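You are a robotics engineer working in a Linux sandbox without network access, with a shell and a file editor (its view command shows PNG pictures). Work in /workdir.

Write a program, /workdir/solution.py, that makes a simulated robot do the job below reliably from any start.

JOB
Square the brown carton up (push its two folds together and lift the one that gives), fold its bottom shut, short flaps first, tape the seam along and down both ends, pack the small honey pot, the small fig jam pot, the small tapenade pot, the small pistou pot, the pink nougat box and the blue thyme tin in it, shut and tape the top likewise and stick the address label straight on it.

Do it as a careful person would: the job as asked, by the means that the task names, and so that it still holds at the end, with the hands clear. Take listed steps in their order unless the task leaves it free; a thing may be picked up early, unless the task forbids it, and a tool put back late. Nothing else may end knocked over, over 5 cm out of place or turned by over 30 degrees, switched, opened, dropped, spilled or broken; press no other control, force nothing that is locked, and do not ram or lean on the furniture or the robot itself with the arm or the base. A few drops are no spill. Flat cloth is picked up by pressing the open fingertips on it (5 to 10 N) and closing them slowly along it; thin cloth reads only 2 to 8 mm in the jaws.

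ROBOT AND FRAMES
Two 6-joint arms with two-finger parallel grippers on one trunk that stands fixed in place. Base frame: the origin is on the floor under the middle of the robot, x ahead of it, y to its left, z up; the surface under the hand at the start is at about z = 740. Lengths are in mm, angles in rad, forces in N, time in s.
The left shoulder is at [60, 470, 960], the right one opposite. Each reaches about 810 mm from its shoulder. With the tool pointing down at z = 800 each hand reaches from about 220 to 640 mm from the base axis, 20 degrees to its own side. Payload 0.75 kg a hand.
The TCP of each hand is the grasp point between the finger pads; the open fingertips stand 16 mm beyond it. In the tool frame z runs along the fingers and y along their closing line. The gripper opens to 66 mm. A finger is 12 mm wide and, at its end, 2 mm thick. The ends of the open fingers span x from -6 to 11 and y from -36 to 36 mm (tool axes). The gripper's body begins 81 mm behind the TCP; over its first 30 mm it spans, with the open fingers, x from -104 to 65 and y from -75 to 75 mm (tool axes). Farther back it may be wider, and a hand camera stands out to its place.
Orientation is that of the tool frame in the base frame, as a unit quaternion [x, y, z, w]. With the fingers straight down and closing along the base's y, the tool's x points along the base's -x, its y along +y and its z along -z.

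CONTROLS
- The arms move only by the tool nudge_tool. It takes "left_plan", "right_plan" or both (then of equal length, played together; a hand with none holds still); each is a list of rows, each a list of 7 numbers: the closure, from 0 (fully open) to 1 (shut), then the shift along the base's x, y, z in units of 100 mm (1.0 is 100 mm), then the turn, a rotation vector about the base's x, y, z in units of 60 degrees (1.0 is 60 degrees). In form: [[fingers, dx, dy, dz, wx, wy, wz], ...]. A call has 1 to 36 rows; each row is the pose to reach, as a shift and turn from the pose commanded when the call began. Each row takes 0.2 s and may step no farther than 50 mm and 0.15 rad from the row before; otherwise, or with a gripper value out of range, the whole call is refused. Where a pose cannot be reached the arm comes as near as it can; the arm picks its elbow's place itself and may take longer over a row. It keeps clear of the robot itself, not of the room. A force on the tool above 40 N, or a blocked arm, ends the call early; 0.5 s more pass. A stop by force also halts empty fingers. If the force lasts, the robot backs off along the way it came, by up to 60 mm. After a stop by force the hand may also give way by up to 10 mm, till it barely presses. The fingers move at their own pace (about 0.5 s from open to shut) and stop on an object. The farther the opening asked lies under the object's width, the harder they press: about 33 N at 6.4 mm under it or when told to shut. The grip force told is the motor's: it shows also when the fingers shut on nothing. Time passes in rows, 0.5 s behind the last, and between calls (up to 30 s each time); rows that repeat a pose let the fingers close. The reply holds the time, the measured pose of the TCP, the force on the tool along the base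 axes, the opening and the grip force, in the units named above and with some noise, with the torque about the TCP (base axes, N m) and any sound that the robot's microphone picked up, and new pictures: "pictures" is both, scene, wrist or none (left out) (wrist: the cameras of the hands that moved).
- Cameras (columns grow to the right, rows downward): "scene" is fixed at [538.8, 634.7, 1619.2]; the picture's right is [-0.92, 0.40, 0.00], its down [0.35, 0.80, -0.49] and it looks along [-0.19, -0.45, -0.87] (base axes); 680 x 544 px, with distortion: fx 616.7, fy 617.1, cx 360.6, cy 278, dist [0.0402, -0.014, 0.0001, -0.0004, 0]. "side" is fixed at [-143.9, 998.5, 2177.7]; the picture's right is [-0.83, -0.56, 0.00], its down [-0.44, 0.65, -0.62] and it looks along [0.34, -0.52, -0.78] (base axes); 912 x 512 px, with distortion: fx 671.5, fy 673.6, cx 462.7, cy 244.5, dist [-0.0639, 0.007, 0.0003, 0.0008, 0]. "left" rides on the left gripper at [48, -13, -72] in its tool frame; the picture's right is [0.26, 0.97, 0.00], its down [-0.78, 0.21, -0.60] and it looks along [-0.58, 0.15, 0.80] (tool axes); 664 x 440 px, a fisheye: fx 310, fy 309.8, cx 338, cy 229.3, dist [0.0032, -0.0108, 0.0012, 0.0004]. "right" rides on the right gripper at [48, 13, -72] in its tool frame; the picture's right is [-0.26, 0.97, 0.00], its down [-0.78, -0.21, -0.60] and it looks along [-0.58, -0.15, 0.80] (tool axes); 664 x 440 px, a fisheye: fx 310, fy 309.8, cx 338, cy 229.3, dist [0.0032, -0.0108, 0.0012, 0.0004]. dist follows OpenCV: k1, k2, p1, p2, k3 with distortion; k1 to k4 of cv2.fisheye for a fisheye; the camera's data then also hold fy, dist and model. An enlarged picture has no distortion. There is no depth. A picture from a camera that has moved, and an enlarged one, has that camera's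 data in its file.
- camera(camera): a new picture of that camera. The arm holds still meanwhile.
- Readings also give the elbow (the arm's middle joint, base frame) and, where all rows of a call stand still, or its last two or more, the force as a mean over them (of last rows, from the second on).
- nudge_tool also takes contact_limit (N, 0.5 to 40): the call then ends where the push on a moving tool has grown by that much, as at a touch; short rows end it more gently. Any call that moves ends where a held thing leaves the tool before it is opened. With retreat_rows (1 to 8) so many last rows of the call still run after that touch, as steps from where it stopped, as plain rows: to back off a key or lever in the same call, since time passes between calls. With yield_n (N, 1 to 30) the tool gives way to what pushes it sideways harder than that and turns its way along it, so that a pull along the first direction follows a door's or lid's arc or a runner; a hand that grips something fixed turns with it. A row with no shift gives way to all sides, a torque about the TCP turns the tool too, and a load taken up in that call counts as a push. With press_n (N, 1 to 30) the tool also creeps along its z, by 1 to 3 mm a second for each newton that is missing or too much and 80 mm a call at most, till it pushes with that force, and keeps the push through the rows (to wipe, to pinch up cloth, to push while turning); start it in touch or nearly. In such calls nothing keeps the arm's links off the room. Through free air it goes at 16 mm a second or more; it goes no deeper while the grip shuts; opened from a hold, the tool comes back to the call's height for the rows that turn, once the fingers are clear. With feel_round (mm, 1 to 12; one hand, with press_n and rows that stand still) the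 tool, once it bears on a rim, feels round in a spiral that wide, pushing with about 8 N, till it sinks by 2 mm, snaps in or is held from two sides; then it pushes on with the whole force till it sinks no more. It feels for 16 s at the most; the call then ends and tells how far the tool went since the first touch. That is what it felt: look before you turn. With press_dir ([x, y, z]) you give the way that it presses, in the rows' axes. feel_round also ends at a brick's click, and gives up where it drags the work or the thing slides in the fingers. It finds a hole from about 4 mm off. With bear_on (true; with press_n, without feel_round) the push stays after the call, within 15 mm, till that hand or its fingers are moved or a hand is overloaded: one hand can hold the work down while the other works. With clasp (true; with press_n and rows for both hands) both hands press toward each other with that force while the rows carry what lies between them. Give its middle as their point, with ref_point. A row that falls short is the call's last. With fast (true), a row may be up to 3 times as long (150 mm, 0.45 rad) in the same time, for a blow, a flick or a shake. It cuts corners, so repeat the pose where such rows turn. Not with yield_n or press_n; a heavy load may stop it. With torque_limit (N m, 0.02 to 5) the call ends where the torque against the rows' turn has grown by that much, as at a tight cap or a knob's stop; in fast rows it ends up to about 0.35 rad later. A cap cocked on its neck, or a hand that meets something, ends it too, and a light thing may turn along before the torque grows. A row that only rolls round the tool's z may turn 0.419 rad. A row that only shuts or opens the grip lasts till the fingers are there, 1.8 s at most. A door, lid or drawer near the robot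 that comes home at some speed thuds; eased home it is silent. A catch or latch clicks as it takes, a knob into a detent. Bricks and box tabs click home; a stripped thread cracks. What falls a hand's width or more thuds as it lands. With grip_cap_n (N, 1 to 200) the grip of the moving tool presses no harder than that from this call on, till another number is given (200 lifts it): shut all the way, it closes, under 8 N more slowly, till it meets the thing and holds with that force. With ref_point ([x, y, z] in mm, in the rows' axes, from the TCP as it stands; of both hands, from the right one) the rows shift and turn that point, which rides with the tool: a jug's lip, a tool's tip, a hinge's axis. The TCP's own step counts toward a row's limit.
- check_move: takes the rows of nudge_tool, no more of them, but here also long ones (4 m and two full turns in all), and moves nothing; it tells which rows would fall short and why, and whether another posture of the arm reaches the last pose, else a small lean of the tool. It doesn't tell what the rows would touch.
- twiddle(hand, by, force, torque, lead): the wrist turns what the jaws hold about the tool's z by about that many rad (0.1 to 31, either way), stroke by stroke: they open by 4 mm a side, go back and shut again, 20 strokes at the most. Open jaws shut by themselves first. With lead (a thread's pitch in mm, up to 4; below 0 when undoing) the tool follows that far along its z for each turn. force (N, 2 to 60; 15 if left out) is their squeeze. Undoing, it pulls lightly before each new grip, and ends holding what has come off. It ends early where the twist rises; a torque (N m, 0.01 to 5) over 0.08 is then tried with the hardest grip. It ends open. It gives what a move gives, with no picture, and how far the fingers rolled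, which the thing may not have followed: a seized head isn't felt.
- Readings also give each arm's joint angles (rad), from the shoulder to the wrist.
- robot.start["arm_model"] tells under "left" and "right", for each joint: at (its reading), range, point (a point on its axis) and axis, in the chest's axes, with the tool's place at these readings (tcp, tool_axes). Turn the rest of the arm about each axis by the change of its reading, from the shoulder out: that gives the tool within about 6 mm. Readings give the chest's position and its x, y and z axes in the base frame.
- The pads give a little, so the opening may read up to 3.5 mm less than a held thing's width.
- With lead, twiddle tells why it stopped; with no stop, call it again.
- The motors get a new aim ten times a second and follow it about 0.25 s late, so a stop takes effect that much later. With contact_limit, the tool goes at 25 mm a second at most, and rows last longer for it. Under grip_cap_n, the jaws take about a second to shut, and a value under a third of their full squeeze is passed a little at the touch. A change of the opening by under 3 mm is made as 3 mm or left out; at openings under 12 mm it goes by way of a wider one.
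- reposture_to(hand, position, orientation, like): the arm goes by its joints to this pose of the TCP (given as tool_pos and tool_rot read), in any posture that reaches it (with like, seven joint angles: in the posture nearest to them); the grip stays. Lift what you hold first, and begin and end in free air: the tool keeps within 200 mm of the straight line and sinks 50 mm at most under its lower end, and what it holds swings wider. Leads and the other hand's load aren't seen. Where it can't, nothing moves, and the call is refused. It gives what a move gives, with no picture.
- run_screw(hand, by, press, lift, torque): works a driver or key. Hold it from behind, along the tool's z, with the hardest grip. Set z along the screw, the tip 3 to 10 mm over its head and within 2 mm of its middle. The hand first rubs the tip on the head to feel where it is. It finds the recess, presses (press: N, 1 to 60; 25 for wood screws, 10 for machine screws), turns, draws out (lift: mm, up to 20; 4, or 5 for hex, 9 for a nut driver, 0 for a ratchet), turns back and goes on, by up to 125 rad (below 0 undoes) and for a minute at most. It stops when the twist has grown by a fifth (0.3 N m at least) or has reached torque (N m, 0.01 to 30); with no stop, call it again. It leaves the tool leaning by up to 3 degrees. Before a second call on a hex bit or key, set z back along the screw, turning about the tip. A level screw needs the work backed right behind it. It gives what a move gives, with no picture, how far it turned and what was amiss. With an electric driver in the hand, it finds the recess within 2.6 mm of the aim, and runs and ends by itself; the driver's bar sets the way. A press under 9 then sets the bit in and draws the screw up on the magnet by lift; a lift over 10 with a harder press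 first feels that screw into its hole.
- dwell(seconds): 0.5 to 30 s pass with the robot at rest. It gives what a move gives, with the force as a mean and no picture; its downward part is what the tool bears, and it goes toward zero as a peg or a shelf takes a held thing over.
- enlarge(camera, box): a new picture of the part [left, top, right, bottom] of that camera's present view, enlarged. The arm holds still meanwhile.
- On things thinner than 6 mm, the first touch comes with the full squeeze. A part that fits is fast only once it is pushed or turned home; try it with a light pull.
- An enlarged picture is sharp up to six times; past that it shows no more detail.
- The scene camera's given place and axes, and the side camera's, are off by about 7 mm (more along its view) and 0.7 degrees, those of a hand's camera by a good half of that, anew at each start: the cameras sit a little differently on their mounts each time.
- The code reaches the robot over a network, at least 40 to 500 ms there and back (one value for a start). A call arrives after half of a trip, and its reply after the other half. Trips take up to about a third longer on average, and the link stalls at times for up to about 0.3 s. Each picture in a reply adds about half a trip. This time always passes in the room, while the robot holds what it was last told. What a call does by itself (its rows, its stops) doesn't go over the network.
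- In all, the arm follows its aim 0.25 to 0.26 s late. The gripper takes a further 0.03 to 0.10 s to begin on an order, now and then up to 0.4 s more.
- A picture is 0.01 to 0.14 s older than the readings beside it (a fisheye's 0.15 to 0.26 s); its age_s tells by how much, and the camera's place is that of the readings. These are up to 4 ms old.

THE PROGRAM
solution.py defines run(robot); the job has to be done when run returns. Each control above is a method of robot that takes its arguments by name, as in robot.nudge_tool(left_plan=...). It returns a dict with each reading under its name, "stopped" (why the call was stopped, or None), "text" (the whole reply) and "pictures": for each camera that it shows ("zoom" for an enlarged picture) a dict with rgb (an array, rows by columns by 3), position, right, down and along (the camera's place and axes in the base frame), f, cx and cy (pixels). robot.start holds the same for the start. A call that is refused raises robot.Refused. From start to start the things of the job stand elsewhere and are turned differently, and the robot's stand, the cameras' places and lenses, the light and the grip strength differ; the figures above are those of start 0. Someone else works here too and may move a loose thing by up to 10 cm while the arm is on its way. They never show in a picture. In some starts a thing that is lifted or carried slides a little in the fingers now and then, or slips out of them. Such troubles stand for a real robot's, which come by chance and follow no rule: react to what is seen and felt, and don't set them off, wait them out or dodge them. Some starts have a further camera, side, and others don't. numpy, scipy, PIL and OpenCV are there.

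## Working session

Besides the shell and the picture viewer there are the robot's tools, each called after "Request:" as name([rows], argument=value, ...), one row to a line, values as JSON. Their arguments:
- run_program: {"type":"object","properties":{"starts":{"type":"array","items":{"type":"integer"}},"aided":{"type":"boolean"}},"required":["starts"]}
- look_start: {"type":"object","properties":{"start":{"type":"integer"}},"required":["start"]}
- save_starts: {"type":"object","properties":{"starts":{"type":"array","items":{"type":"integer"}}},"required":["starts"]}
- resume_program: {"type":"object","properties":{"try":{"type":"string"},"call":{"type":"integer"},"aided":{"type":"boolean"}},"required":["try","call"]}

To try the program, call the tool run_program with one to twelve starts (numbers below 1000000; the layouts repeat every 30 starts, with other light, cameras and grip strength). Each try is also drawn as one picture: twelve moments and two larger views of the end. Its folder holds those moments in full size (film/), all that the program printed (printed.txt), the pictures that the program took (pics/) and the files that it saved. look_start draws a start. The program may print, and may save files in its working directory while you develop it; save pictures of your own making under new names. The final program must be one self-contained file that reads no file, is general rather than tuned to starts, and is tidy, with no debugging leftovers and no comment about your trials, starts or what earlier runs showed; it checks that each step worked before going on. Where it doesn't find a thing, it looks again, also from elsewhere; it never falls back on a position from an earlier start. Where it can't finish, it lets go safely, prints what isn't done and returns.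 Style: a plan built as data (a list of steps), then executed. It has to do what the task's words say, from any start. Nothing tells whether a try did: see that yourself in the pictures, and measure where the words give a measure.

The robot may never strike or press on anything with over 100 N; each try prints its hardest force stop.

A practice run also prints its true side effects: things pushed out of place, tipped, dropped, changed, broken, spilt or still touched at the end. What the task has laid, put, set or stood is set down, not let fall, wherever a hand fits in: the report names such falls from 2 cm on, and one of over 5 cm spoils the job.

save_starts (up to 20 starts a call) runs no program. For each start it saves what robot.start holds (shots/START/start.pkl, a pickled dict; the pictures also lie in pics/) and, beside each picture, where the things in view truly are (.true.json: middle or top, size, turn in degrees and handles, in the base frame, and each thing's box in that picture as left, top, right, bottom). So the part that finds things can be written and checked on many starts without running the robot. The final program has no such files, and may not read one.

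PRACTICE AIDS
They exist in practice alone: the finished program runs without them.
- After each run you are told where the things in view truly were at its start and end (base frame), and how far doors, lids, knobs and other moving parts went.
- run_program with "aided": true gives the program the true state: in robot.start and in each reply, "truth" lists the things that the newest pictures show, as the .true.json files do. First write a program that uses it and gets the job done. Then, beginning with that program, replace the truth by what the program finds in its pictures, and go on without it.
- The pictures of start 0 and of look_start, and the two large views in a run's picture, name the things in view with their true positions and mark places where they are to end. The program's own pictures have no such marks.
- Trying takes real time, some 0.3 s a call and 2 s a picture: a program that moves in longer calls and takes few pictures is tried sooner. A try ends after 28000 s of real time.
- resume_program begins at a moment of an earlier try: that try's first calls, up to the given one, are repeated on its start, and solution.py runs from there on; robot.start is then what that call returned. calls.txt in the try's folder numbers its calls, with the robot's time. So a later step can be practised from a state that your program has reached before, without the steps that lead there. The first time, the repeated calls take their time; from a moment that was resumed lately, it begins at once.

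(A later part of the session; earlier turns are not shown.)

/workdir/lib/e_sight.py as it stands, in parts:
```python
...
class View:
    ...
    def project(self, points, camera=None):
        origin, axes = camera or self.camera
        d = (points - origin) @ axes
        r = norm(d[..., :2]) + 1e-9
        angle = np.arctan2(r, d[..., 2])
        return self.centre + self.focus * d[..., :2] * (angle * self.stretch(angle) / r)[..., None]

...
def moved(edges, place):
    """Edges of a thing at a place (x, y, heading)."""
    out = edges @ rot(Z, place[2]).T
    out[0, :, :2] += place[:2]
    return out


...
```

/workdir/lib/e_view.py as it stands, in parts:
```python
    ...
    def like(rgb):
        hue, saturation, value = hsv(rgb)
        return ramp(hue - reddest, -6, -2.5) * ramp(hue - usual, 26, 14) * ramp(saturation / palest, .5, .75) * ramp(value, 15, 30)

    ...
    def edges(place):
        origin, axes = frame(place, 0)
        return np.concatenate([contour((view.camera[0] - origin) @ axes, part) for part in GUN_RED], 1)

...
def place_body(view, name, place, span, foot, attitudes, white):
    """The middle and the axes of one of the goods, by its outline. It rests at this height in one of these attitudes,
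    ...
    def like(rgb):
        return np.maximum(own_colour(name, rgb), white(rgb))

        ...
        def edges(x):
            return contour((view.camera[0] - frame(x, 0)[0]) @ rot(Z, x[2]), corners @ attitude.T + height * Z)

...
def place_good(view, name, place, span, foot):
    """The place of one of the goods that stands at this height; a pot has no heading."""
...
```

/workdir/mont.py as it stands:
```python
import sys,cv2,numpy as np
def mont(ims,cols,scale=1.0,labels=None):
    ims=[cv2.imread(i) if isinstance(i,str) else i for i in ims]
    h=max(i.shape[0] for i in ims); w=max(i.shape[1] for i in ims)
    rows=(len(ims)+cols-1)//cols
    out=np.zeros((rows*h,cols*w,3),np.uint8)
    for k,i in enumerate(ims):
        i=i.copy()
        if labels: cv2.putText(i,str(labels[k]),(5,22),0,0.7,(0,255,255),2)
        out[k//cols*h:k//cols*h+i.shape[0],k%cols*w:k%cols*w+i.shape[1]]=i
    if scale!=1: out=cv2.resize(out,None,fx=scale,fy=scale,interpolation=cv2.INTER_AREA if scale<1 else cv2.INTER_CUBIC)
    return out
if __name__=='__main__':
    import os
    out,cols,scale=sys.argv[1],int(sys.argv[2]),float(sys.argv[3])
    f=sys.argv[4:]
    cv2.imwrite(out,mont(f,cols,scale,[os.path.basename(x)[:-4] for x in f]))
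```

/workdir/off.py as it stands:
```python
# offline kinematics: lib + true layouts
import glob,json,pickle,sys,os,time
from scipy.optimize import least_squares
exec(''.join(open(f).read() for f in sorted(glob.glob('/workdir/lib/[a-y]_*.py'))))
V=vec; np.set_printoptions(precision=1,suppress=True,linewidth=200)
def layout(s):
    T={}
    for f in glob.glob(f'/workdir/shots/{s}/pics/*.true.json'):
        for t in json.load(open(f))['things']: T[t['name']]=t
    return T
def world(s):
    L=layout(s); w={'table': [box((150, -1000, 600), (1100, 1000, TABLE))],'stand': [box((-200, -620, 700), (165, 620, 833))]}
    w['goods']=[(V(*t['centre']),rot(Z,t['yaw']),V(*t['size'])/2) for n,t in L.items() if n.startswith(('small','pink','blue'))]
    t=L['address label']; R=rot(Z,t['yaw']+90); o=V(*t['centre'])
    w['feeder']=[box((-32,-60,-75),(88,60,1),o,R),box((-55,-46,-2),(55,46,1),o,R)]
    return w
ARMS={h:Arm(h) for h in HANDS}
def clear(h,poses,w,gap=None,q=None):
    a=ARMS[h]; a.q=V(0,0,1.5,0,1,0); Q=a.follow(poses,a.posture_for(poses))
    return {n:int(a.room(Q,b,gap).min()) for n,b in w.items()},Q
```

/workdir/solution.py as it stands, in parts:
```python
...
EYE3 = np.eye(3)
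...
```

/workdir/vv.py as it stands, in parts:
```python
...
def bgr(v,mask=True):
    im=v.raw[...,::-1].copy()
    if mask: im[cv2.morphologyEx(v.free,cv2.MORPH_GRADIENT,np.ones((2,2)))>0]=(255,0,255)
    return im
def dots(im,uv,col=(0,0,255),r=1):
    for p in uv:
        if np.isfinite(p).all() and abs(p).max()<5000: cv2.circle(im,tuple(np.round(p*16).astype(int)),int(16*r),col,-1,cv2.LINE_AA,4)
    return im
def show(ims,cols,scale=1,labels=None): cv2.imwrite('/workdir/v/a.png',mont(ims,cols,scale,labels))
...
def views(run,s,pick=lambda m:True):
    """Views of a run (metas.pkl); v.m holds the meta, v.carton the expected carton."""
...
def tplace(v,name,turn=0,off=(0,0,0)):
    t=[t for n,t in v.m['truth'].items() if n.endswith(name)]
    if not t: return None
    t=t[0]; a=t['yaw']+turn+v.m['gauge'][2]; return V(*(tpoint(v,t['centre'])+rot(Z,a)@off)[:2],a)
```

View /workdir/v/a.png

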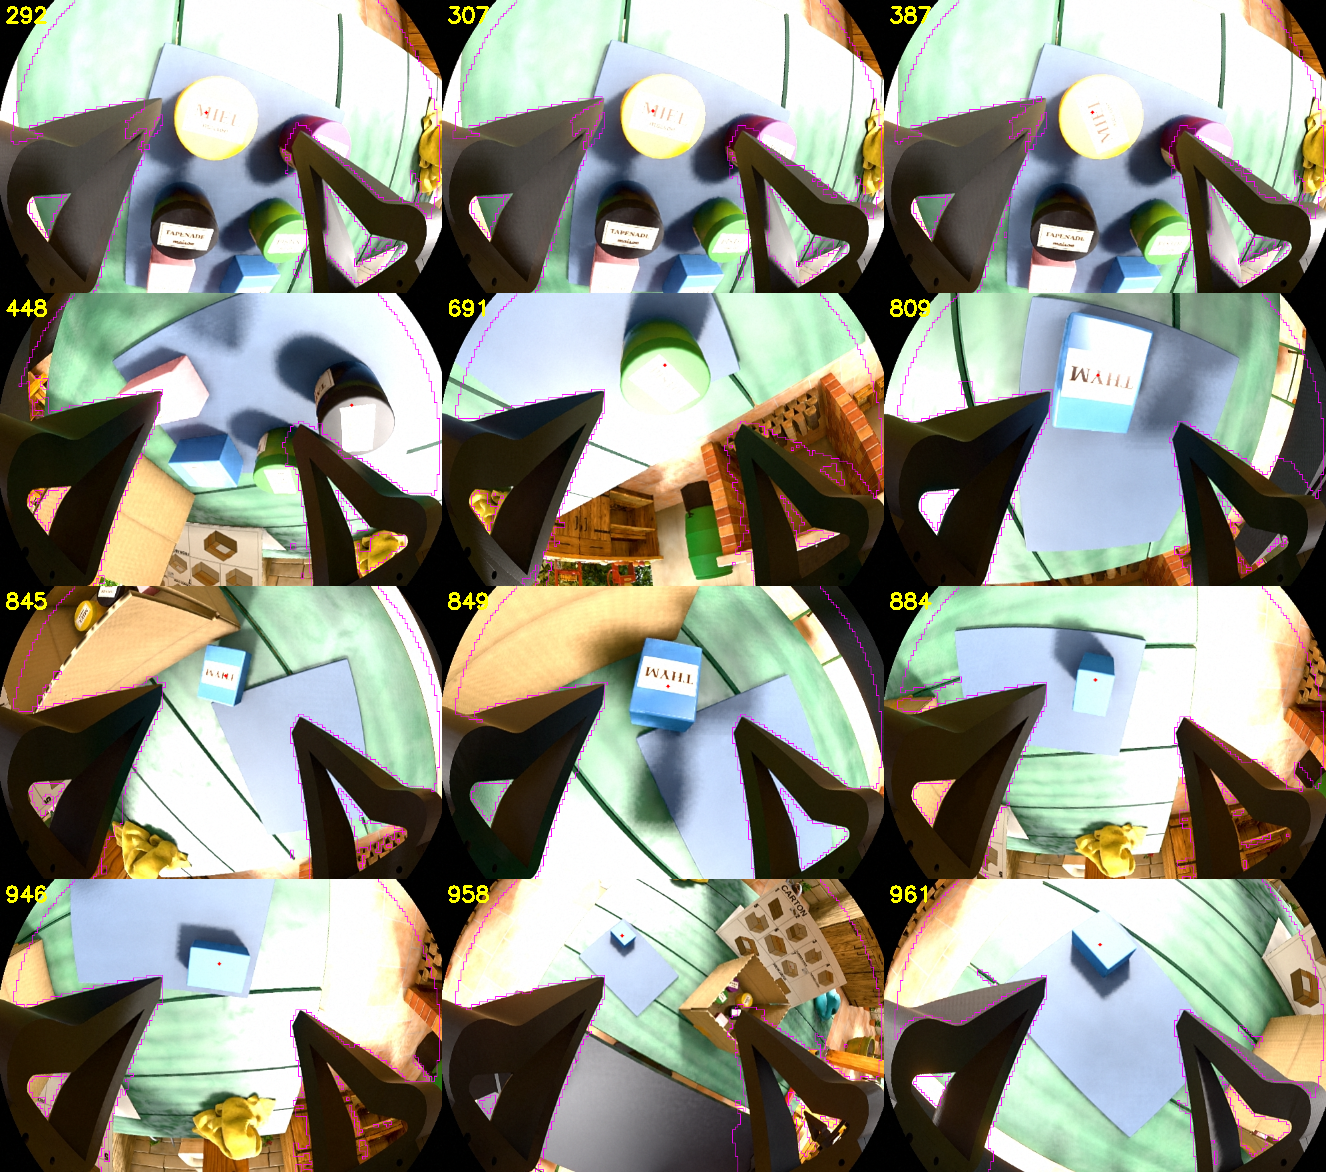

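```bash
cd /workdir; export OMP_NUM_THREADS=1; cat > t129.py <<'P'
from vv import *
OLD={}; exec(''.join(open(f).read() for f in sorted(glob.glob('/workdir/old/lib101/[a-y]_*.py'))),OLD)
for v in views(115,6016):
    if v.n not in (292,307,387,448,691,809,826): continue
    for a in v.m['asked']:
        if a[0]!='good': continue
        _,name,place,span,foot=a
        o=OLD['place_good'](v,name,place,span,foot); n=place_good(v,name,place,span,foot); b=place_body(v,name,place,span,foot,[EYE3],burnt)
        print(v.n,name,span,'old',o,'new',n,'body',None if b is None else b[0],'true',tplace(v,name))
P
python3 t129.py; diff old/lib101/e_view.py lib/e_view.py
```

```text
292 honey pot 30 old [368.7 473.   -0. ] new None body None true [364.6 474.6 -13.7]
307 honey pot 30 old [368.2 473.4  -0. ] new None body None true [364.6 474.6 -13.7]
387 honey pot 30 old [371.2 474.7  -0. ] new None body None true [368.6 475.6 113.3]
448 tapenade pot 30 old None new None body None true [394.8 442.7 -12.7]
691 pistou pot 30 old None new None body None true [364.7 466.6  86.3]
809 thyme tin 30 old None new None body [410.3 292.3 765. ] true [409.6 293.8 -14.7]
826 thyme tin 30 old None new None body [410.2 292.3 765. ] true [409.6 293.8 -14.7]
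112,113c112,113
< def fit_edges(view, edges, like, place, span, width):
<     """A thing's place near the given one, from its edges as a function of the place; None if too few of them are found."""
---
> def match_edges(view, edges, like, place, span, width):
>     """The share of a thing's edges that is found, and its place near the given one. The edges are a function of the place."""
121c121,126
<     return found if matches[-1].share > .62 and matches[-1].count > 25 else None
---
>     return matches[-1].share * (matches[-1].count > 25), found
> 
> 
> def fit_edges(*args):
>     share, found = match_edges(*args)
>     return found if share > .62 else None
203c208,211
< PALE = {'honey pot': (47, 14), 'nougat box': (-8, 22)}  # goods whose tops burn out in strong light: their hue and its tolerance
---
> PALE = ('honey pot', 'nougat box')  # their tops burn out in strong light
> # Each one's hue, the tolerance on it, and how vivid it is at least; the tapenade pot is dark, and its lid grey.
> BODY_COLOUR = {'honey pot': (47, 14, .07), 'fig jam pot': (-38, 28, .13), 'tapenade pot': (20, 45, 0),
>                'pistou pot': (96, 24, .3), 'nougat box': (-8, 22, .07), 'thyme tin': (-158, 20, .24)}
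207,209c215,228
<     hue, saturation, _ = hsv(rgb)
<     middle, tolerance = PALE.get(name, (0, 180))
<     return ramp(abs(wrap(hue - middle)) - tolerance, 6, 0) * ramp(saturation, .03, .07) ** (name in PALE)
---
>     (hue, saturation, value), (middle, tolerance, least) = hsv(rgb), BODY_COLOUR[name]
>     near = ramp(abs(wrap(hue - middle)) - tolerance, 6, 0)
>     if least:
>         return near * ramp(saturation * np.sqrt(value / 255) - least, -.04, 0)
>     grey = ramp(saturation, .3, .15) * ramp((rgb[..., 2] - rgb[..., 0]) / (value + 30), .13, .08)
>     return np.maximum(near, grey) * ramp(value, 150, 120)
> 
> 
> def burnt(rgb):
>     return .8 * ramp(rgb.min(-1), 225, 245)
> 
> 
> def paper(rgb):
>     return .7 * ramp(rgb[..., 0] - rgb.max(-1), -14, -5) * ramp(rgb.min(-1) / (rgb.max(-1) + 30), .55, .75)
212,213c231,233
< def place_by_outline(view, name, place, span, foot):
<     """The place of one of the pale goods, by the outline of its white top and its coloured sides."""
---
> def place_body(view, name, place, span, foot, attitudes, white):
>     """The middle and the axes of one of the goods, by its outline. It rests at this height in one of these attitudes,
>     and shows its own colour and this kind of white."""
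215c235
<     rim = RING[::3] * size / 2 if size is POT else np.array([(x, y, 0) for x in (-.5, .5) for y in (-.5, .5)]) * size
---
>     corners = POT_SKIN if size is POT else np.array([*product((-.5, .5), repeat=3)]) * size
218c238
<         return np.maximum(own_colour(name, rgb), .8 * ramp(rgb.min(-1), 225, 245))
---
>         return np.maximum(own_colour(name, rgb), white(rgb))
220,230c240,260
<     def edges(place):
<         origin, axes = frame(place, 0)
<         return contour((view.camera[0] - origin) @ axes, np.vstack([rim + foot * Z, rim + (foot + size[2]) * Z]))
< 
<     for turn in [0] if size is POT else place[2] + vec(0, 30, -30, 60, -60, 90):
<         found = fit_edges(view, edges, like, vec(*place[:2], turn), (span, span, 10 * (size is not POT)), 7)
<         if found is not None:
<             points, _, out = moved(edges(found), found)
<             if span < 50 or own_colour(name, sample(view.rgb, view.project(points - 2.5 * out))).mean() > .2:
<                 return found
<     return None
---
>     def fit(attitude, turn):
>         def edges(x):
>             return contour((view.camera[0] - frame(x, 0)[0]) @ rot(Z, x[2]), corners @ attitude.T + height * Z)
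> 
>         height = foot + abs(attitude[2]) @ size / 2
>         share, found = match_edges(view, edges, like, vec(*place[:2], turn), (span, span, 0), 7)
>         points, _, out = moved(edges(found), found)
>         coloured = own_colour(name, sample(view.rgb, view.project(points - 2.5 * out))).mean() > .2
>         return share * (coloured or span <= 30), vec(*found[:2], height), rot(Z, found[2]) @ attitude
> 
>     share, *pose = max((fit(attitude, turn) for attitude in attitudes for turn in range(0, 180, 180 if size is POT and attitude is EYE3 else 15)),
>                        key=lambda option: option[0])
>     return pose if share > .62 else None
> 
> 
> def place_burnt(view, name, place, span, foot):
>     """The place of one of the goods that stands upright, in light that burns its top out."""
>     pose = place_body(view, name, place, span, foot, [EYE3], burnt)
>     if pose is None or np.median(sample(view.rgb[..., :2].min(-1), view.project(pose[0] + GOODS[name] * Z / 2 + 18 * RING))) < 225:
>         return None
>     return vec(*pose[0][:2], heading(pose[1][:, 0]))
242a273,278
>     def end_step(origin, axes):
>         """The lesser step in colour at the two ends of a lid's label; the label on a pot's side has none."""
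>         points = np.array([[[(end * u, v, 0) for v in range(-6, 7, 2)] for end in (-1, 1)] for u in (16.5, 21.3)])
>         label, ground = colours(sample(view.rgb, view.project(origin + points @ axes.T))) @ unit(contrast)
>         return np.median(ground - label, 1).min()
> 
248c284,288
<         tint, agreement = np.median(label, 0), unit(ground - label + 1e-6) @ unit(contrast)
---
>         tint, steps, agreement = np.median(label, 0), (ground - label) @ unit(contrast), unit(ground - label + 1e-6) @ unit(contrast)
>         if name in PALE and (own_colour(name, sample(view.rgb, uv[3])).mean() < .2 or np.percentile(steps, 20) < .0009 * norm(vec(*contrast))):
>             return 0
>         if size is POT and end_step(origin, axes) < .13 * np.median(steps):
>             return 0
250,251c290
<                         * ramp(abs(tint[0] - .07), .33, .21) * ramp(abs(tint[1] - .2), .45, .3) * ramp(sample(view.free, uv[0]).mean(), .5, .8)
<                         * ramp(own_colour(name, sample(view.rgb, uv[3])).mean(), .1, .3))
---
>                         * ramp(abs(tint[0] - .07), .33, .21) * ramp(abs(tint[1] - .2), .45, .3) * ramp(sample(view.free, uv[0]).mean(), .5, .8))
256c295
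<         found = place_by_outline(view, name, place, span, foot) if name in PALE else None
---
>         found = place_burnt(view, name, place, span, foot) if name in PALE else None
257a297,317
> 
> 
> def place_fallen(view, name, place, span, foot, lid):
>     """The middle and the axes of one of the goods that may lie any way up. On its side, a pot's top is its lighter end,
>     and the top of the others is taken to face toward lid."""
>     size, place = GOODS[name], vec(*place[:2], 0)
>     ball = contour(view.camera[0] - place, 24 * RING[::3] @ aim(view.camera[0] - place - foot * Z, X + Y).T + (foot + 20) * Z)
>     for _ in range(1 + span // 100):
>         rough = search(view, ball, lambda rgb: own_colour(name, rgb), place, (span, span, 0), 10)
>         if pose := place_body(view, name, rough, 40, foot, [EYE3, rot(Y, 90), rot(X, 90)][:2 if size is POT else 3], paper):
>             break
>         view.hide(view.covered([box((-30, -30, 0), (30, 30, 40), *frame(rough, foot))]))
>     else:
>         return None
>     middle, axes = pose
>     if axes[2, 2] > .5:
>         lid = -Z if place_good(view, name, middle, 30, foot) is None else Z
>     elif size is POT:
>         arc = middle + 23.5 * RING[np.arange(-5, 6)] @ aim(axes[:, 2], view.camera[0] - middle).T
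>         lid = sum(end * np.median(sample(view.rgb, view.project(arc + 17 * end)).sum(-1)) for end in (axes[:, 2], -axes[:, 2]))
>     return middle, axes @ rot(Y, 180 * (axes[:, 2] @ lid < 0))
```

```bash
cd /workdir; export OMP_NUM_THREADS=1; cat lib/e_sight.py | sed -n 1,184p
```

```text
# ---------------------------------------------------------------- pictures from the hands' cameras

def cast(origin, rays, boxes):
    """How far each ray goes until it meets one of the boxes."""
    best = np.full(len(rays), np.inf)
    for middle, axes, half in boxes:
        o, d = (origin - middle) @ axes, rays @ axes + 1e-9
        a, b = (-half - o) / d, (half - o) / d
        enter, leave = np.minimum(a, b).max(1), np.maximum(a, b).min(1)
        best = np.where((enter < leave) & (enter > 0), np.minimum(enter, best), best)
    return best


def sample(image, uv):
    flat = np.vstack([uv.reshape(-1, 2), [0, 0]]).astype(np.float32)[:, None]
    parts = [cv2.remap(image, flat[k:k + 30000], None, cv2.INTER_LINEAR) for k in range(0, len(flat), 30000)]
    return np.concatenate(parts)[:-1].reshape(uv.shape[:-1] + image.shape[2:])


class View:
    """A fisheye picture, the joint readings that go with it, and which of its pixels the robot does not hide."""

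    def __init__(self, arm, other, picture):
        self.arm, self.q = arm, arm.q
        p, R = arm.read_pose(arm.q)
        self.mount = R.T @ (picture['position'] - p), R.T @ np.array([picture[k] for k in ('right', 'down', 'along')]).T
        self.focus, self.centre, self.dist = vec(picture['f'], picture['fy']), vec(picture['cx'], picture['cy']), picture['dist']
        self.rgb = cv2.GaussianBlur(picture['rgb'].astype(np.float32), (0, 0), .7)
        self.camera = self.pose()
        self.free = np.ones(self.rgb.shape[:2], np.float32)
        self.grid = np.stack(np.meshgrid(*[np.arange(1.5, n, 4) for n in self.free.shape[::-1]]), -1)
        p, R = arm.pose()
        fingers = [(p + R @ c, R, half + 1.5) for name, (c, _, half) in hand_boxes(arm.side, arm.gap).items() if 'finger' in name]
        own = self.covered(fingers) & (cv2.erode(self.rgb.max(-1), np.ones((7, 7)))[2::4, 2::4] < 100)
        self.hide(own | self.covered(other.boxes()) | (norm(self.grid - self.centre) > 1.04 * self.focus[0]))

    def covered(self, boxes, others=()):
        """Which points of the picture's grid show one of these boxes, with none of the others before it."""
        eye, rays = self.camera[0], self.rays(self.grid.reshape(-1, 2))
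        return (cast(eye, rays, boxes) < cast(eye, rays, others)).reshape(self.grid.shape[:2])

    def hide(self, points):
        self.free = self.free * cv2.resize(np.float32(~points), self.free.shape[::-1], interpolation=cv2.INTER_NEAREST)

    def pose(self, errors=None):
        e = self.arm.errors if errors is None else errors
        p, R = self.arm.pose(self.q, e)
        return p + R @ (self.mount[0] + e[12:15]), R @ expm(np.radians(e[15:18])) @ self.mount[1]

    def stretch(self, angle):
        return 1 + sum(k * np.minimum(angle, 1.3) ** (2 * n + 2) for n, k in enumerate(self.dist))

    def project(self, points, camera=None):
        origin, axes = camera or self.camera
        d = (points - origin) @ axes
        r = norm(d[..., :2]) + 1e-9
        angle = np.arctan2(r, d[..., 2])
        return self.centre + self.focus * d[..., :2] * (angle * self.stretch(angle) / r)[..., None]

    def rays(self, uv):
        xy = (uv - self.centre) / self.focus
        r = angle = norm(xy) + 1e-9
        for _ in range(5):
            angle = r / self.stretch(angle)
        return np.column_stack([xy * (np.sin(angle) / r)[:, None], np.cos(angle)]) @ self.camera[1].T

    def across(self, points, along, out):
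        """Where edge points lie in the picture, and the unit steps across their edges there, toward out."""
        uv = self.project(points)
        step = unit(self.project(points + along) - uv)[:, ::-1] * [1, -1]
        return uv, step * np.sign(((self.project(points + out) - uv) * step).sum(1))[:, None]

    def trace(self, uv, step, like, reach):
        """For each expected edge point: how far along its step a thing of this likeness ends, or nan."""
        s = np.arange(-reach - 4, reach + 5)
        line = uv[:, None] + step[:, None] * s[:, None]
        rgb, free = sample(self.rgb, line), sample(self.free, line) > .99
        alike = like(rgb)
        change = np.pad(norm(rgb[:, 2:] - rgb[:, :-2]), ((0, 0), (1, 1)))
        inside, outside = (alike[:, :-8] + alike[:, 1:-7]) / 2, (alike[:, 8:] + alike[:, 7:-1]) / 2
        strength = change[:, 4:-4] * inside * np.clip(1.05 + 2 / reach - outside, 0, 1) * free[:, :-8] * free[:, 8:]
        best, rows = (strength * (1 - .4 * (s[4:-4] / reach) ** 2)).argmax(1), np.arange(len(uv))
        near = best[:, None] + 4 + np.arange(-2, 3)
        weight = change[rows[:, None], near] ** 3 + 1e-6
        return np.where(strength[rows, best] > 12, (weight * s[near]).sum(1) / weight.sum(1), np.nan)


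class Match:
    """Edges that were expected in a view, and where they were found."""

    def __init__(self, view, edges, like, reach):
        uv, step = view.across(*edges)
        off = view.trace(uv, step, like, reach)
        self.view, self.used, self.count = view, np.isfinite(off), (sample(view.free, uv - 5 * step) * sample(view.free, uv + 5 * step) > .9).sum()
        self.step, self.found = step[self.used], (uv + step * off[:, None])[self.used]
        self.hits = (abs(off[self.used]) < 1.5).sum()
        self.share = self.hits / max(self.count, 30)

    def misfit(self, points, camera=None):
        return ((self.view.project(points[self.used], camera) - self.found) * self.step).sum(1)


def ramp(x, low, high):
    return np.clip((x - low) / (high - low), 0, 1)


def tints(rgb):
    """Red over green and green over blue as shares of the brightness, and the brightness."""
    r, g, b = np.moveaxis(rgb, -1, 0)
    return (r - g) / (r + g + b + 30), (g - b) / (r + g + b + 30), (r + g + b) / 3


def brown(rgb):
    warm, yellow, light = tints(rgb)
    return ramp(warm, -.02, 0) * ramp(warm + yellow, .04, .08) * ramp(light, 20, 35)


def hsv(rgb):
    """Hue in degrees from red, saturation, and value."""
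    r, g, b = np.moveaxis(rgb, -1, 0)
    return np.degrees(np.arctan2(1.732 * (g - b), 2 * r - g - b)), 1 - (rgb.min(-1) + 2) / (rgb.max(-1) + 2), rgb.max(-1)


def dark(rgb):
    return ramp(rgb.max(-1), 150, 70)


def polygon(corners, step=10):
    """Edge points of a level polygon that runs counterclockwise: places, directions along and outward."""
    corners, parts = np.array(corners, float), []
    for a, b in zip(corners, np.roll(corners, -1, 0)):
        if norm(b - a) > 12:
            t = np.linspace(4, norm(b - a) - 4, int(norm(b - a) / step) + 2)[:, None]
            parts.append(np.stack([a + t * unit(b - a), 0 * t + unit(b - a), 0 * t + np.cross(unit(b - a), Z)]))
    return np.concatenate(parts, 1)


def rectangle(x, y, z, step):
    return polygon([(-x, -y, z), (x, -y, z), (x, y, z), (-x, y, z)], step)


def moved(edges, place):
    """Edges of a thing at a place (x, y, heading)."""
    out = edges @ rot(Z, place[2]).T
    out[0, :, :2] += place[:2]
    return out


def refine(x, spread, measure, reaches, centre=None):
    """Robust Gauss-Newton. measure(x, reach) looks for edges and gives their misfit as a function of x."""
    x, centre = np.array(x, float), np.array(x if centre is None else centre, float)
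    for reach in reaches:
        misfit = measure(x, reach)
        r = misfit(x)
        J = np.array([(misfit(x + d) - r) / .01 for d in np.diag(.01 * spread)]).T
        step = np.zeros(len(x))
        for scale in np.maximum(.7, reach / vec(2, 3, 4, 6, 6, 6)):
            W = J.T / (1 + ((r + J @ step) / scale) ** 2) / (4 + scale ** 2)
            step = -np.linalg.solve(W @ J + np.eye(len(x)), W @ r + (x - centre) / spread)
        x = x + step * spread
    return x


def places(place, span, steps):
    """A grid of level shifts and a row of headings that cover a span round a place."""
    grid = [np.linspace(-s, s, 2 * int(np.ceil(s / d)) + 1) + p for p, s, d in zip(place, span, steps)]
    return np.stack(np.meshgrid(grid[0], grid[1], 0), -1).reshape(-1, 1, 3), grid[2]


def search(view, edges, like, place, span, width):
    """The place (x, y, heading) within a span of the given one at which a thing's outline best parts its colour from the rest."""
    radius = norm(edges[0, :, :2]).max()
    shifts, turns = places(place, span, vec(1, 1, np.degrees(1 / radius)) * width * .7)
    edges, scores = edges[:, ::edges.shape[1] // 70 + 1], np.zeros((len(turns), len(shifts)))
    blur = width * view.focus[0] / norm(view.camera[0] - vec(*place[:2], edges[0, :, 2].mean())) / 2.5
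    image = cv2.GaussianBlur((like(view.rgb) - .5) * view.free, (0, 0), blur)
    for k, turn in enumerate(turns):
        points, _, out = edges @ rot(Z, turn).T
        for sign in (1, -1):
            scores[k] += sign * sample(image, view.project(points - sign * width * out + shifts)).mean(1)
    k, n = np.unravel_index(scores.argmax(), scores.shape)
    return vec(*shifts[n, 0, :2], turns[k])
```

```bash
cd /workdir; export OMP_NUM_THREADS=1; cat > t130.py <<'P'
from vv import *
G=place_good.__globals__; me=G['match_edges']; ims=[]
def spy(view,edges,like,*a):
    r=me(view,edges,like,*a); log.append((r[0],r[1],moved(edges(r[1]),r[1]),like)); return r
G['match_edges']=spy
for v in views(115,6016):
    if v.n not in (292,448,691): continue
    _,name,place,span,foot=[a for a in v.m['asked'] if a[0]=='good'][0]
    log=[]; place_body(v,name,place,span,foot,[EYE3],burnt); s,f,e,like=max(log,key=lambda l:l[0]); print(v.n,s,f,place,tplace(v,name))
    uv=v.project(e[0]); c=uv.mean(0).astype(int); sl=np.s_[max(c[1]-110,0):max(c[1]-110,0)+220,c[0]-110:c[0]+110]
    ims+= [dots(bgr(v),uv)[sl], dots(cv2.cvtColor(np.uint8(255*like(v.rgb)),cv2.COLOR_GRAY2BGR),uv)[sl]]
show(ims,3,2)
P
python3 t130.py
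```

```text
292 0.56 [368.4 473.5  -1.3] [369.3 473.   -0. ] [364.6 474.6 -13.7]
448 0.12244897959183673 [340.9 357.8  -0.4] [346.8 394.1  -0. ] [394.8 442.7 -12.7]
691 0.38461538461538464 [366.3 467.3   2. ] [366.6 463.8   0. ] [364.7 466.6  86.3]
```

View /workdir/v/a.png

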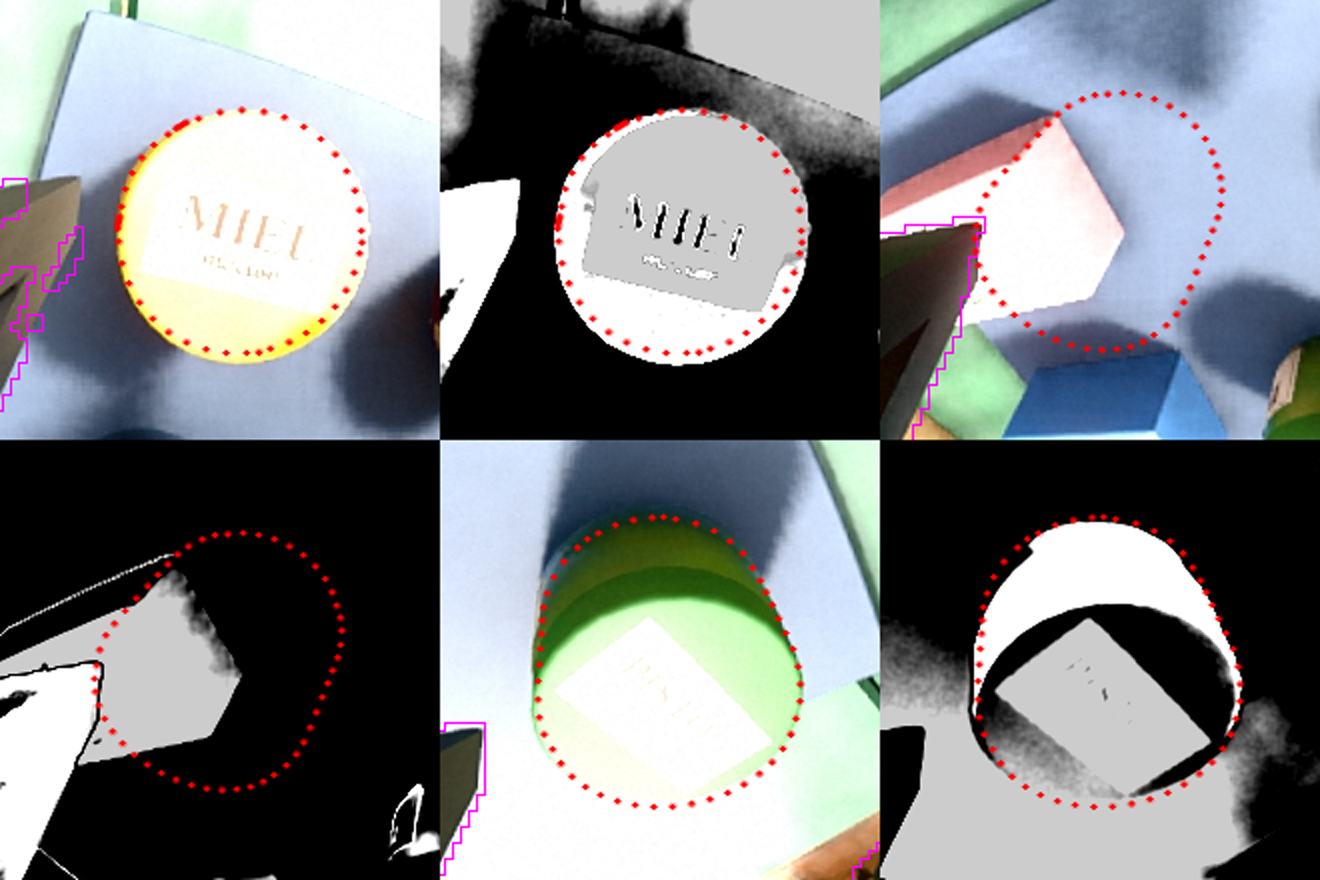

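```bash
cd /workdir; cat lib/z_dev.py | cut -c1-260; cat t98.py; cat t127.py t128.py | cut -c1-240
```

```text
import pickle, time, traceback
from scipy.optimize import least_squares
np.set_printoptions(precision=1, suppress=True, linewidth=200)
V = vec
def I(a): return str(np.round(np.array(a, float)).astype(int).tolist()).replace(' ', '')
class Dev(Job):
    class Blank: camera = (X, EYE3); free = np.ones((9, 9), np.float32); project = lambda s, p: 0 * p[:, :2] + 3
    def __init__(s, robot):
        s.n = 0; s.log = {}; s.metas = {}; s.top = False; s.gauge = np.zeros(3); s.step = 0; s.known = {}; s.tag = ''; s.trace = []
        Job.__init__(s, robot); s.note({})
        if STATE:
            arms = STATE.pop('arms'); s.__dict__.update(STATE)
            for h in HANDS: s.arms[h].__dict__.update(arms[h])
            s.note({}); s.packed = set(s.packed); s.spots = s.spots or [p[:2] for p in s.goods.values()]
    def note(s, r):
        Job.note(s, r); T = s.last.get('truth') or []
        s.now = {t['name']: t for t in (T['things'] if isinstance(T, dict) else T)}; s.known.update(s.now)
    def call(s, name, **k):
        r = Job.call(s, name, **k); s.n += 1
        extra = [l for l in r['text'].split('\n') if l and not l.startswith(('stops so far', 'stopped in', 'clock', 'left_', 'right_', 'chest', 'left joints', 'right joints'))]
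        s.trace.append(dict(n=s.n, step=s.step, name=name, t=s.last['clock'], extra=extra, truth=s.now, goal={h: a.goal for h, a in s.arms.items()}, lag={h: s.lag(h) for h in HANDS}, pose={h: a.pose() for h, a in s.arms.items()}, gap={h: a.gap for h, a in s.ar
        if r['stopped']: print(f'#{s.n} STOPPED', end=' ')
        return r
    def go(s, *a, **k):
        Job.go(s, *a, **k); s.trace[-1].update(lag={h: s.lag(h) for h in HANDS}, rlag=s.lag('right', -GUN_HOLD @ GUN_GRIP))
    def lag(s, *a): return np.zeros(3) if DRY else Job.lag(s, *a)
    def save(s):
        s.log[s.n] = pickle.dumps({**{k: v for k, v in s.__dict__.items() if k not in ('robot', 'guesses', 'last', 'log', 'metas', 'trace', 'arms', 'carton', 'now')}, 'carton': s.carton and s.carton.__dict__, 'arms': {h: a.__dict__ for h, a in s.arms.items()}}
        if not DRY: pickle.dump(s.log, open('states.pkl', 'wb')); pickle.dump(s.metas, open('metas.pkl', 'wb')); pickle.dump(s.trace, open('trace.pkl', 'wb'))
    def view(s, hand):
        s.call('dwell', seconds=.5); pic = s.call('camera', camera=hand)['pictures'][hand]
        s.metas[s.n] = dict(h=hand, tag=s.tag, step=s.step, pic={k: v for k, v in pic.items() if k != 'rgb'}, truth=s.now, gauge=s.gauge, top=s.top, flat=s.flat, gun=s.gun, label=s.label, goods=dict(s.goods),
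                            carton=s.carton and dict(s.carton.__dict__), **{k: {h: getattr(a, k) for h, a in s.arms.items()} for k in ('q', 'gap', 'errors', 'cargo', 'grip')})
        return Dev.Blank() if DRY else View(s.arms[hand], s.arms[OTHER[hand]], pic)
    def rows(s, ways, step, turn, start='goal'):
        r = Job.rows(s, ways, step, turn, start)
        if start == 'goal': s.watch(r)
        return r
    def watch(s, rows):
        if not DRY: return
        Qs = {h: s.arms[h].follow(rows[h], s.arms[h].q) for h in rows}
        for h, Q in Qs.items():
            a = s.arms[h]; gap = 66 * (1 - rows[h][-1][2]) if not len(a.cargo) else 30; w = {}
            if ((Q < LIMITS[:, 0] + .03) | (Q > LIMITS[:, 1] - .03)).any() or abs(Q[:, 4]).min() < .25 or Q[:, 2].min() < .72 or abs(np.diff(Q, axis=0, prepend=a.q[None])).max() > .5: NEAR.append((s.step, h[0], 'LIMIT', int(np.degrees(min(np.minimum(Q - LIMITS
            for name, bs in s.things.items():
                if name not in SKIP and name != PLAN[s.step][2].get('name') and (name, PLAN[s.step][1]) != ('gun', 'take_gun') and (name, PLAN[s.step][1]) != ('gun', 'stow_gun'):
                    d = a.room(Q, bs, gap).min()
                    if d < 8: NEAR.append((s.step, h[0], name, round(d), s.n, ''))
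            o = OTHER[h]; d = min(a.room(Q[k:k + 1], s.arms[o].boxes(Qs[o][k] if o in Qs else None), gap).min() for k in range(0, len(Q), 2))
            if d < 12 and PLAN[s.step][1] != 'tape': NEAR.append((s.step, h[0], 'arm', round(d), s.n, ''))
    # ---- truth in the calibrated frame
    def point(s, p): return rot(Z, s.gauge[2]) @ V(*p) + V(*s.gauge[:2], 0)
    def place(s, name, turn=0, off=(0, 0, 0)):
        t = s.known[name]; a = t['yaw'] + turn + s.gauge[2]; return V(*(s.point(t['centre']) + rot(Z, a) @ off)[:2], a)
    def true_carton(s, k):
        ends = ('top', 'bottom') if s.top else ('bottom', 'top'); W = dict(left='front', right='back', far='right' if s.top else 'left', near='left' if s.top else 'right'); T = s.now
        def make(x): return k.but(k.middle[:2] + x[:2], rot(Z, x[2]) @ k.axes, x[3])
        def res(x):
            c = make(x); r = [x / 1000]
            for n, w in W.items():
                t = T.get('brown carton' + (f' {w} wall' if w != 'front' else ''))
                if t: r.append(c.wall(n)[0] - s.point(t['centre']))
                for e, end in zip((1, -1), ends):
                    t = T.get(f'brown carton {w} {end} flap')
                    if t: r.append(c.flap(n, 0, e)[0] - s.point(t['pivot']))
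            return np.concatenate(r)
        o = least_squares(res, np.zeros(4)); c = make(o.x)
        return c.but(**{n: T[f'brown carton {w} {ends[0]} flap']['now'] for n, w in W.items() if f'brown carton {w} {ends[0]} flap' in T}), o.x, abs(o.fun).max(), len(o.fun) // 3 - 1
    def calibrate(s):
        if DRY:
            s.things['unknown'] = []; s.flat = s.place('brown carton', 90); s.things['carton'] = flat_boxes(s.flat); return
        s.tag = 'cal'; Job.calibrate(s)
        if not s.known: return
        t = s.place('brown carton', 90); s.gauge[2] = s.flat[2] - t[2]; s.gauge[:2] = s.flat[:2] - s.point(V(*t[:2], 0))[:2]
    def look(s, hand, *a):
        s.tag = 'look'; return Job.look(s, hand, *a)
    def other_end(s): Job.other_end(s); s.top = True
    def true_good(s, n):
        name = [m for m in s.known if n in m][0]; t = s.known[name]; p = s.place(name, 90 * (t['size'][0] < t['size'][1])); p[2] *= GOODS[n] is not POT; return p
def noted(tag, *args):
    if not DRY: m = G.metas[G.n]; m['tag'] = tag; m.setdefault('asked', []).append((tag, *args))
def near(p, place, span): return p if (abs(p - place)[:2] <= np.broadcast_to(span, 3)[:2]).all() else None
REAL = dict(flat=place_flat, carton=place_carton, gun=place_gun, label=place_label, good=place_good, tape=is_taped, aside=roller_aside)
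def report(what, f, name, true, lim=(5, 5, 2.5)):
    if f is None: print(f'({what} unseen #{G.n})', end=' ')
    elif any(name in n for n in G.now):
        e = f - true(); e[2] = wrap(e[2], 180)
        if (abs(e) > lim).any(): print(f'({what} err {I(e)} #{G.n})', end=' ')
    return f
def place_flat(view, place):
    noted('flat', place)
    return place if DRY else report('flat', REAL['flat'](view, place), 'carton back wall', lambda: G.place('brown carton', 90))
def place_carton(view, carton, guesses):
    noted('carton')
    if DRY: return carton
    c = REAL['carton'](view, carton, guesses)
    if c is None: print(f'(carton unseen #{G.n})', end=' '); return c
    d = np.r_[(c.middle - carton.middle)[:2], np.degrees(logm(c.axes @ carton.axes.T))[2], c.skew, [c.flaps[n] - carton.flaps[n] for n in FLAPS]]
    if (abs(d) > (20, 20, 5, 8, 9, 9, 6, 6)).any(): print(f'(carton off {I(d)})', end=' ')
    if G.now:
        t, x, r, n = G.true_carton(c); e = np.r_[-x[:3], c.skew - x[3], [c.flaps[n] - t.flaps[n] for n in FLAPS]]
        if n > 2 and (r > 6 or (abs(e) > (5, 6.5, 2.2, 4, 9, 9, 7, 7)).any()): print(f'(carton err {I(e)} res {r:.0f} #{G.n})', end=' ')
    return c
def place_gun(view, place, span):
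    noted('gun', place, span)
    if not DRY: return report('gun', REAL['gun'](view, place, span), 'tape gun', lambda: G.place('red tape gun', 0, (141.5, -50.5, 0)), (8, 8, 2.5))
    if 'red tape gun' not in G.known: G.known['red tape gun'] = dict(centre=V(*G.known['address label']['centre']) + (-52 - 40 * (SN % 3 - 1), -141, 0), yaw=0)
    return G.place('red tape gun', 0, (141.5, -50.5, 0))
def place_label(view, place, span, level=LABEL_TOP):
    noted('label', place, span, level)
    if DRY: return G.place('address label', 90) if level == LABEL_TOP else place
    f = report('label', REAL['label'](view, place, span, level), 'address label', lambda: G.place('address label', 90))
    if level != LABEL_TOP and f is not None: print('label', I(f - place), end=' ')
    return f
def place_good(view, name, place, span, foot):
    noted('good', name, place, span, foot)
    if DRY: return V(*place[:2], 0) if foot != BOARD else G.true_good(name)
    f = REAL['good'](view, name, place, span, foot)
    if f is None and span > 50 and name != PLAN[G.step][2].get('name'): return f
    if f is not None and foot != BOARD and norm(f[:2] - place[:2]) > 8: print(f'(in {I(f[:2] - place[:2])})', end=' ')
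    return report(name, f, name, lambda: G.true_good(name), (5, 5, 4))
REAL['fallen'] = place_fallen
def place_fallen(view, name, place, span, foot, lid):
    noted('fallen', name, place, span, foot, lid); f = REAL['fallen'](view, name, place, span, foot, lid); t = [t for n, t in G.now.items() if n.endswith(name)]
    print(f'<{span}#{G.n}', '-' if f is None else I(f[0] - G.point(t[0]['centre']) if t else f[0]) + I(10 * f[1][:, 2]), end='> '); return f
def is_taped(view, carton, part):
    noted('tape', part); ok = DRY or REAL['tape'](view, carton, part)
    if not ok: print(f'({part} unseen #{G.n})', end=' ')
    return ok
def roller_aside(view, carton, x, z, e):
    noted('roller', x, z)
    if DRY: return 6
    y = REAL['aside'](view, carton, x, z, e); k = G.now.get('red tape gun'); t = ''
    if k:
        R = G.arms['right'].pose()[1] @ GUN_GRIP.T; h = G.point(k['handles'][0]); d = unit(G.point(k['centre']) - h); w = unit(R[:, 2] - d * (R[:, 2] @ d)); u = rot(w, -10.36) @ d
        t = I((h + 234.5 * u - 33.5 * np.cross(w, u) - carton.at(0, 0, RIM + 14)) @ carton.axes)
    print(f'roller{y:.0f}{"?" * (y is e)}{t}', end=' '); return y
REAL['top'] = top_aside
def top_aside(view, carton):
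    noted('top')
    if DRY: return 0
    y = REAL['top'](view, carton); f = [t for n, t in G.now.items() if n in [f'brown carton {w} {"top" if G.top else "bottom"} flap' for w in ('front', 'back')]]
    t = np.mean([(lambda y: y - 48.5 * np.sign(y))(((G.point(t['centre']) - carton.middle) @ carton.axes)[1]) for t in f] or [99])
    print(f'sway{y:.0f}/{t:.0f}', end=' '); return y
NEAR = []; SKIP = ('carton', 'table')
def run(robot):
    global G
    G = g = Dev(robot)
    if isinstance(g.carton, dict): k = Carton((0, 0), EYE3); k.__dict__.update(g.carton); g.carton = k
    if STATE and 'holding' not in STATE: g.holding = PLAN[g.step][1] in ('take_gun', 'tape')
    try:
        for g.step in range(g.step, min(LAST + 1, len(PLAN))):
            g.save(); print(f'{g.step}#{g.n}', end=' ')
            if not g.attempt(*PLAN[g.step]):
                print('\nDRY TROUBLE' if DRY else 'GAVE UP', g.step, g.n); g.give_up(); g.n += .5; return
        g.step += 1; print(f'[end] #{g.n} {g.last["clock"]:.0f}s')
    finally: g.save()
from vv import *
R=sum((pickle.load(open('burnt%d.pkl'%k,'rb')) for k in(0,1)),[])
for g in sorted({r['g'] for r in R}):
  for name in PALE:
    o=[]
    for kind,sel in(('wide',lambda r:r['span']>50 and r['foot']==BOARD),('hover',lambda r:r['span']<50 and r['foot']==BOARD),('in',lambda r:r['foot']!=BOARD)):
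        Q=[r for r in R if r['g']==g and r['name']==name and sel(r) and r['true'] is not None]; t=f'{kind} {len(Q)}:'
        for k in('label','body','f'):
            ok=[r for r in Q if r[k] is not None]
            e=[(norm((r[k]-r['true'])[:2]),abs(wrap(r[k][2]-r['true'][2],180))*(GOODS[name] is not POT)) for r in ok]
            bad=[(round(d),round(a)) for d,a in e if d>9 or a>7]
            t+=f" {k[0]}{len(ok)}{str(bad[:4]).replace(' ','') if bad else ''}"
        o.append(t)
    print(g,name[:6],' | '.join(o))
print('time',np.mean([r['t'] for r in R]))
from t121 import *
j=job(92,5029,284); name='honey pot'; arm=j.arms['left']
M=pickle.load(open('runs/110_start5029/metas.pkl','rb')); T={t['n']:t for t in pickle.load(open('runs/110_start5029/trace.pkl','rb'))}
k=Carton((0,0),EYE3); k.__dict__.update(M[352]['carton']); j.expect(k)
for n,p in M[352]['goods'].items(): j.things[n]=[good_box(n,p)]
q=M[352]['q']['left']; arm.q=arm.joints(*T[355]['pose']['left'],q); print('356:',I(np.degrees(arm.joints(*T[356]['pose']['left'])[0])),I(np.degrees(arm.joints(*T[356]['pose']['left'])[1])))
p,R=T[353]['goal']['left']; m=p+R@V(3.5,0,8); lying=aim(-V(R[0,2],R[1,2],0),Z)
g=j.turning_grip(name,m,lying); end,yaw=j.resting_place(name,g[4],g[2]); print(I(10*g[1][:,2]),I(10*(yaw@g[2])[:,2]),I(end))
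arm.cargo=(box_skin((m,lying,.45*POT),15)-p)@R; arm.load=(.1,16*Z)
j.things.pop(name); arm.grip=1; way=j.reach_for(end,yaw@g[2],1); goal=arm.posture_for(way); print(I(np.degrees(arm.q)),I(np.degrees(goal)),[I(np.degrees(q)) for q in arm.joints(*way[0][:2])])
way=arm.route(goal,j.obstacles('left')); print([I(np.degrees(q)) for q in way])
while way:
    p=arm.pose(np.linspace(arm.q,way[0],15))[0]; d,s=norm(p-np.linspace(p[0],p[-1],15)).max(),min(p[0,2],p[-1,2])-p[:,2].min()
    if d>130 or s>30: way.insert(0,(arm.q+way[0])/2); continue
    arm.q=way.pop(0); print(I(np.degrees(arm.q)),I(p[-1]),round(d),round(s))
from t121 import *
j=job(92,5029,284); rng=np.random.default_rng(1); R=[]
for it in range(120):
    lay(j,it%30); k=rng.integers(6); name=list(GOODS)[k]; size=GOODS[name]
    for n in list(GOODS)[:k]: j.things.pop(n)
    while True:
        p=V(rng.uniform(290,520),rng.uniform(185,230),0); foot=BOARD if j.on_board(p) else TABLE
        att=[rot(Y,90),rot(Y,180),rot(X,90)][0 if size is POT else rng.integers(1,3)]; lying=rot(Z,rng.uniform(0,360))@att; m=p+(foot+abs(lying[2])@size/2)*Z
        if 0<min(box_distance(box_skin((m,lying,.5*size),10),b).min() for b in j.obstacles(but=('table','board',name)))<12: break
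    def best(leans,slacks,shifts=(0,)):
        e=[]
        for k,side,pitch,lean,slack in product(range(3),(1,-1),(41,20,0,-25,-49),leans,slacks):
            if size[k]<50 and abs(lying[2,k])<.5 and (lean==0 or (size is POT and k!=2)):
                e.append(j.ease_with(name,j.reach_for(m,rot(Z,slack)@aim(-Z,side*np.cross(lying[:,k],Z))@rot(X,lean)@rot(Y,pitch))))
        return max(e)
    R.append([size is POT,best([0],[0]),best([0,22,-22],[0]),best([0],[0,15,-15]),best([0,22,-22],[0,15,-15])])
R=np.array(R)
for pot in(1,0):
    r=R[R[:,0]==pot,1:]; print(pot,len(r),[[round(float((c>t).mean()),2) for t in(-.1,-.17,-.25)] for c in r.T])
```

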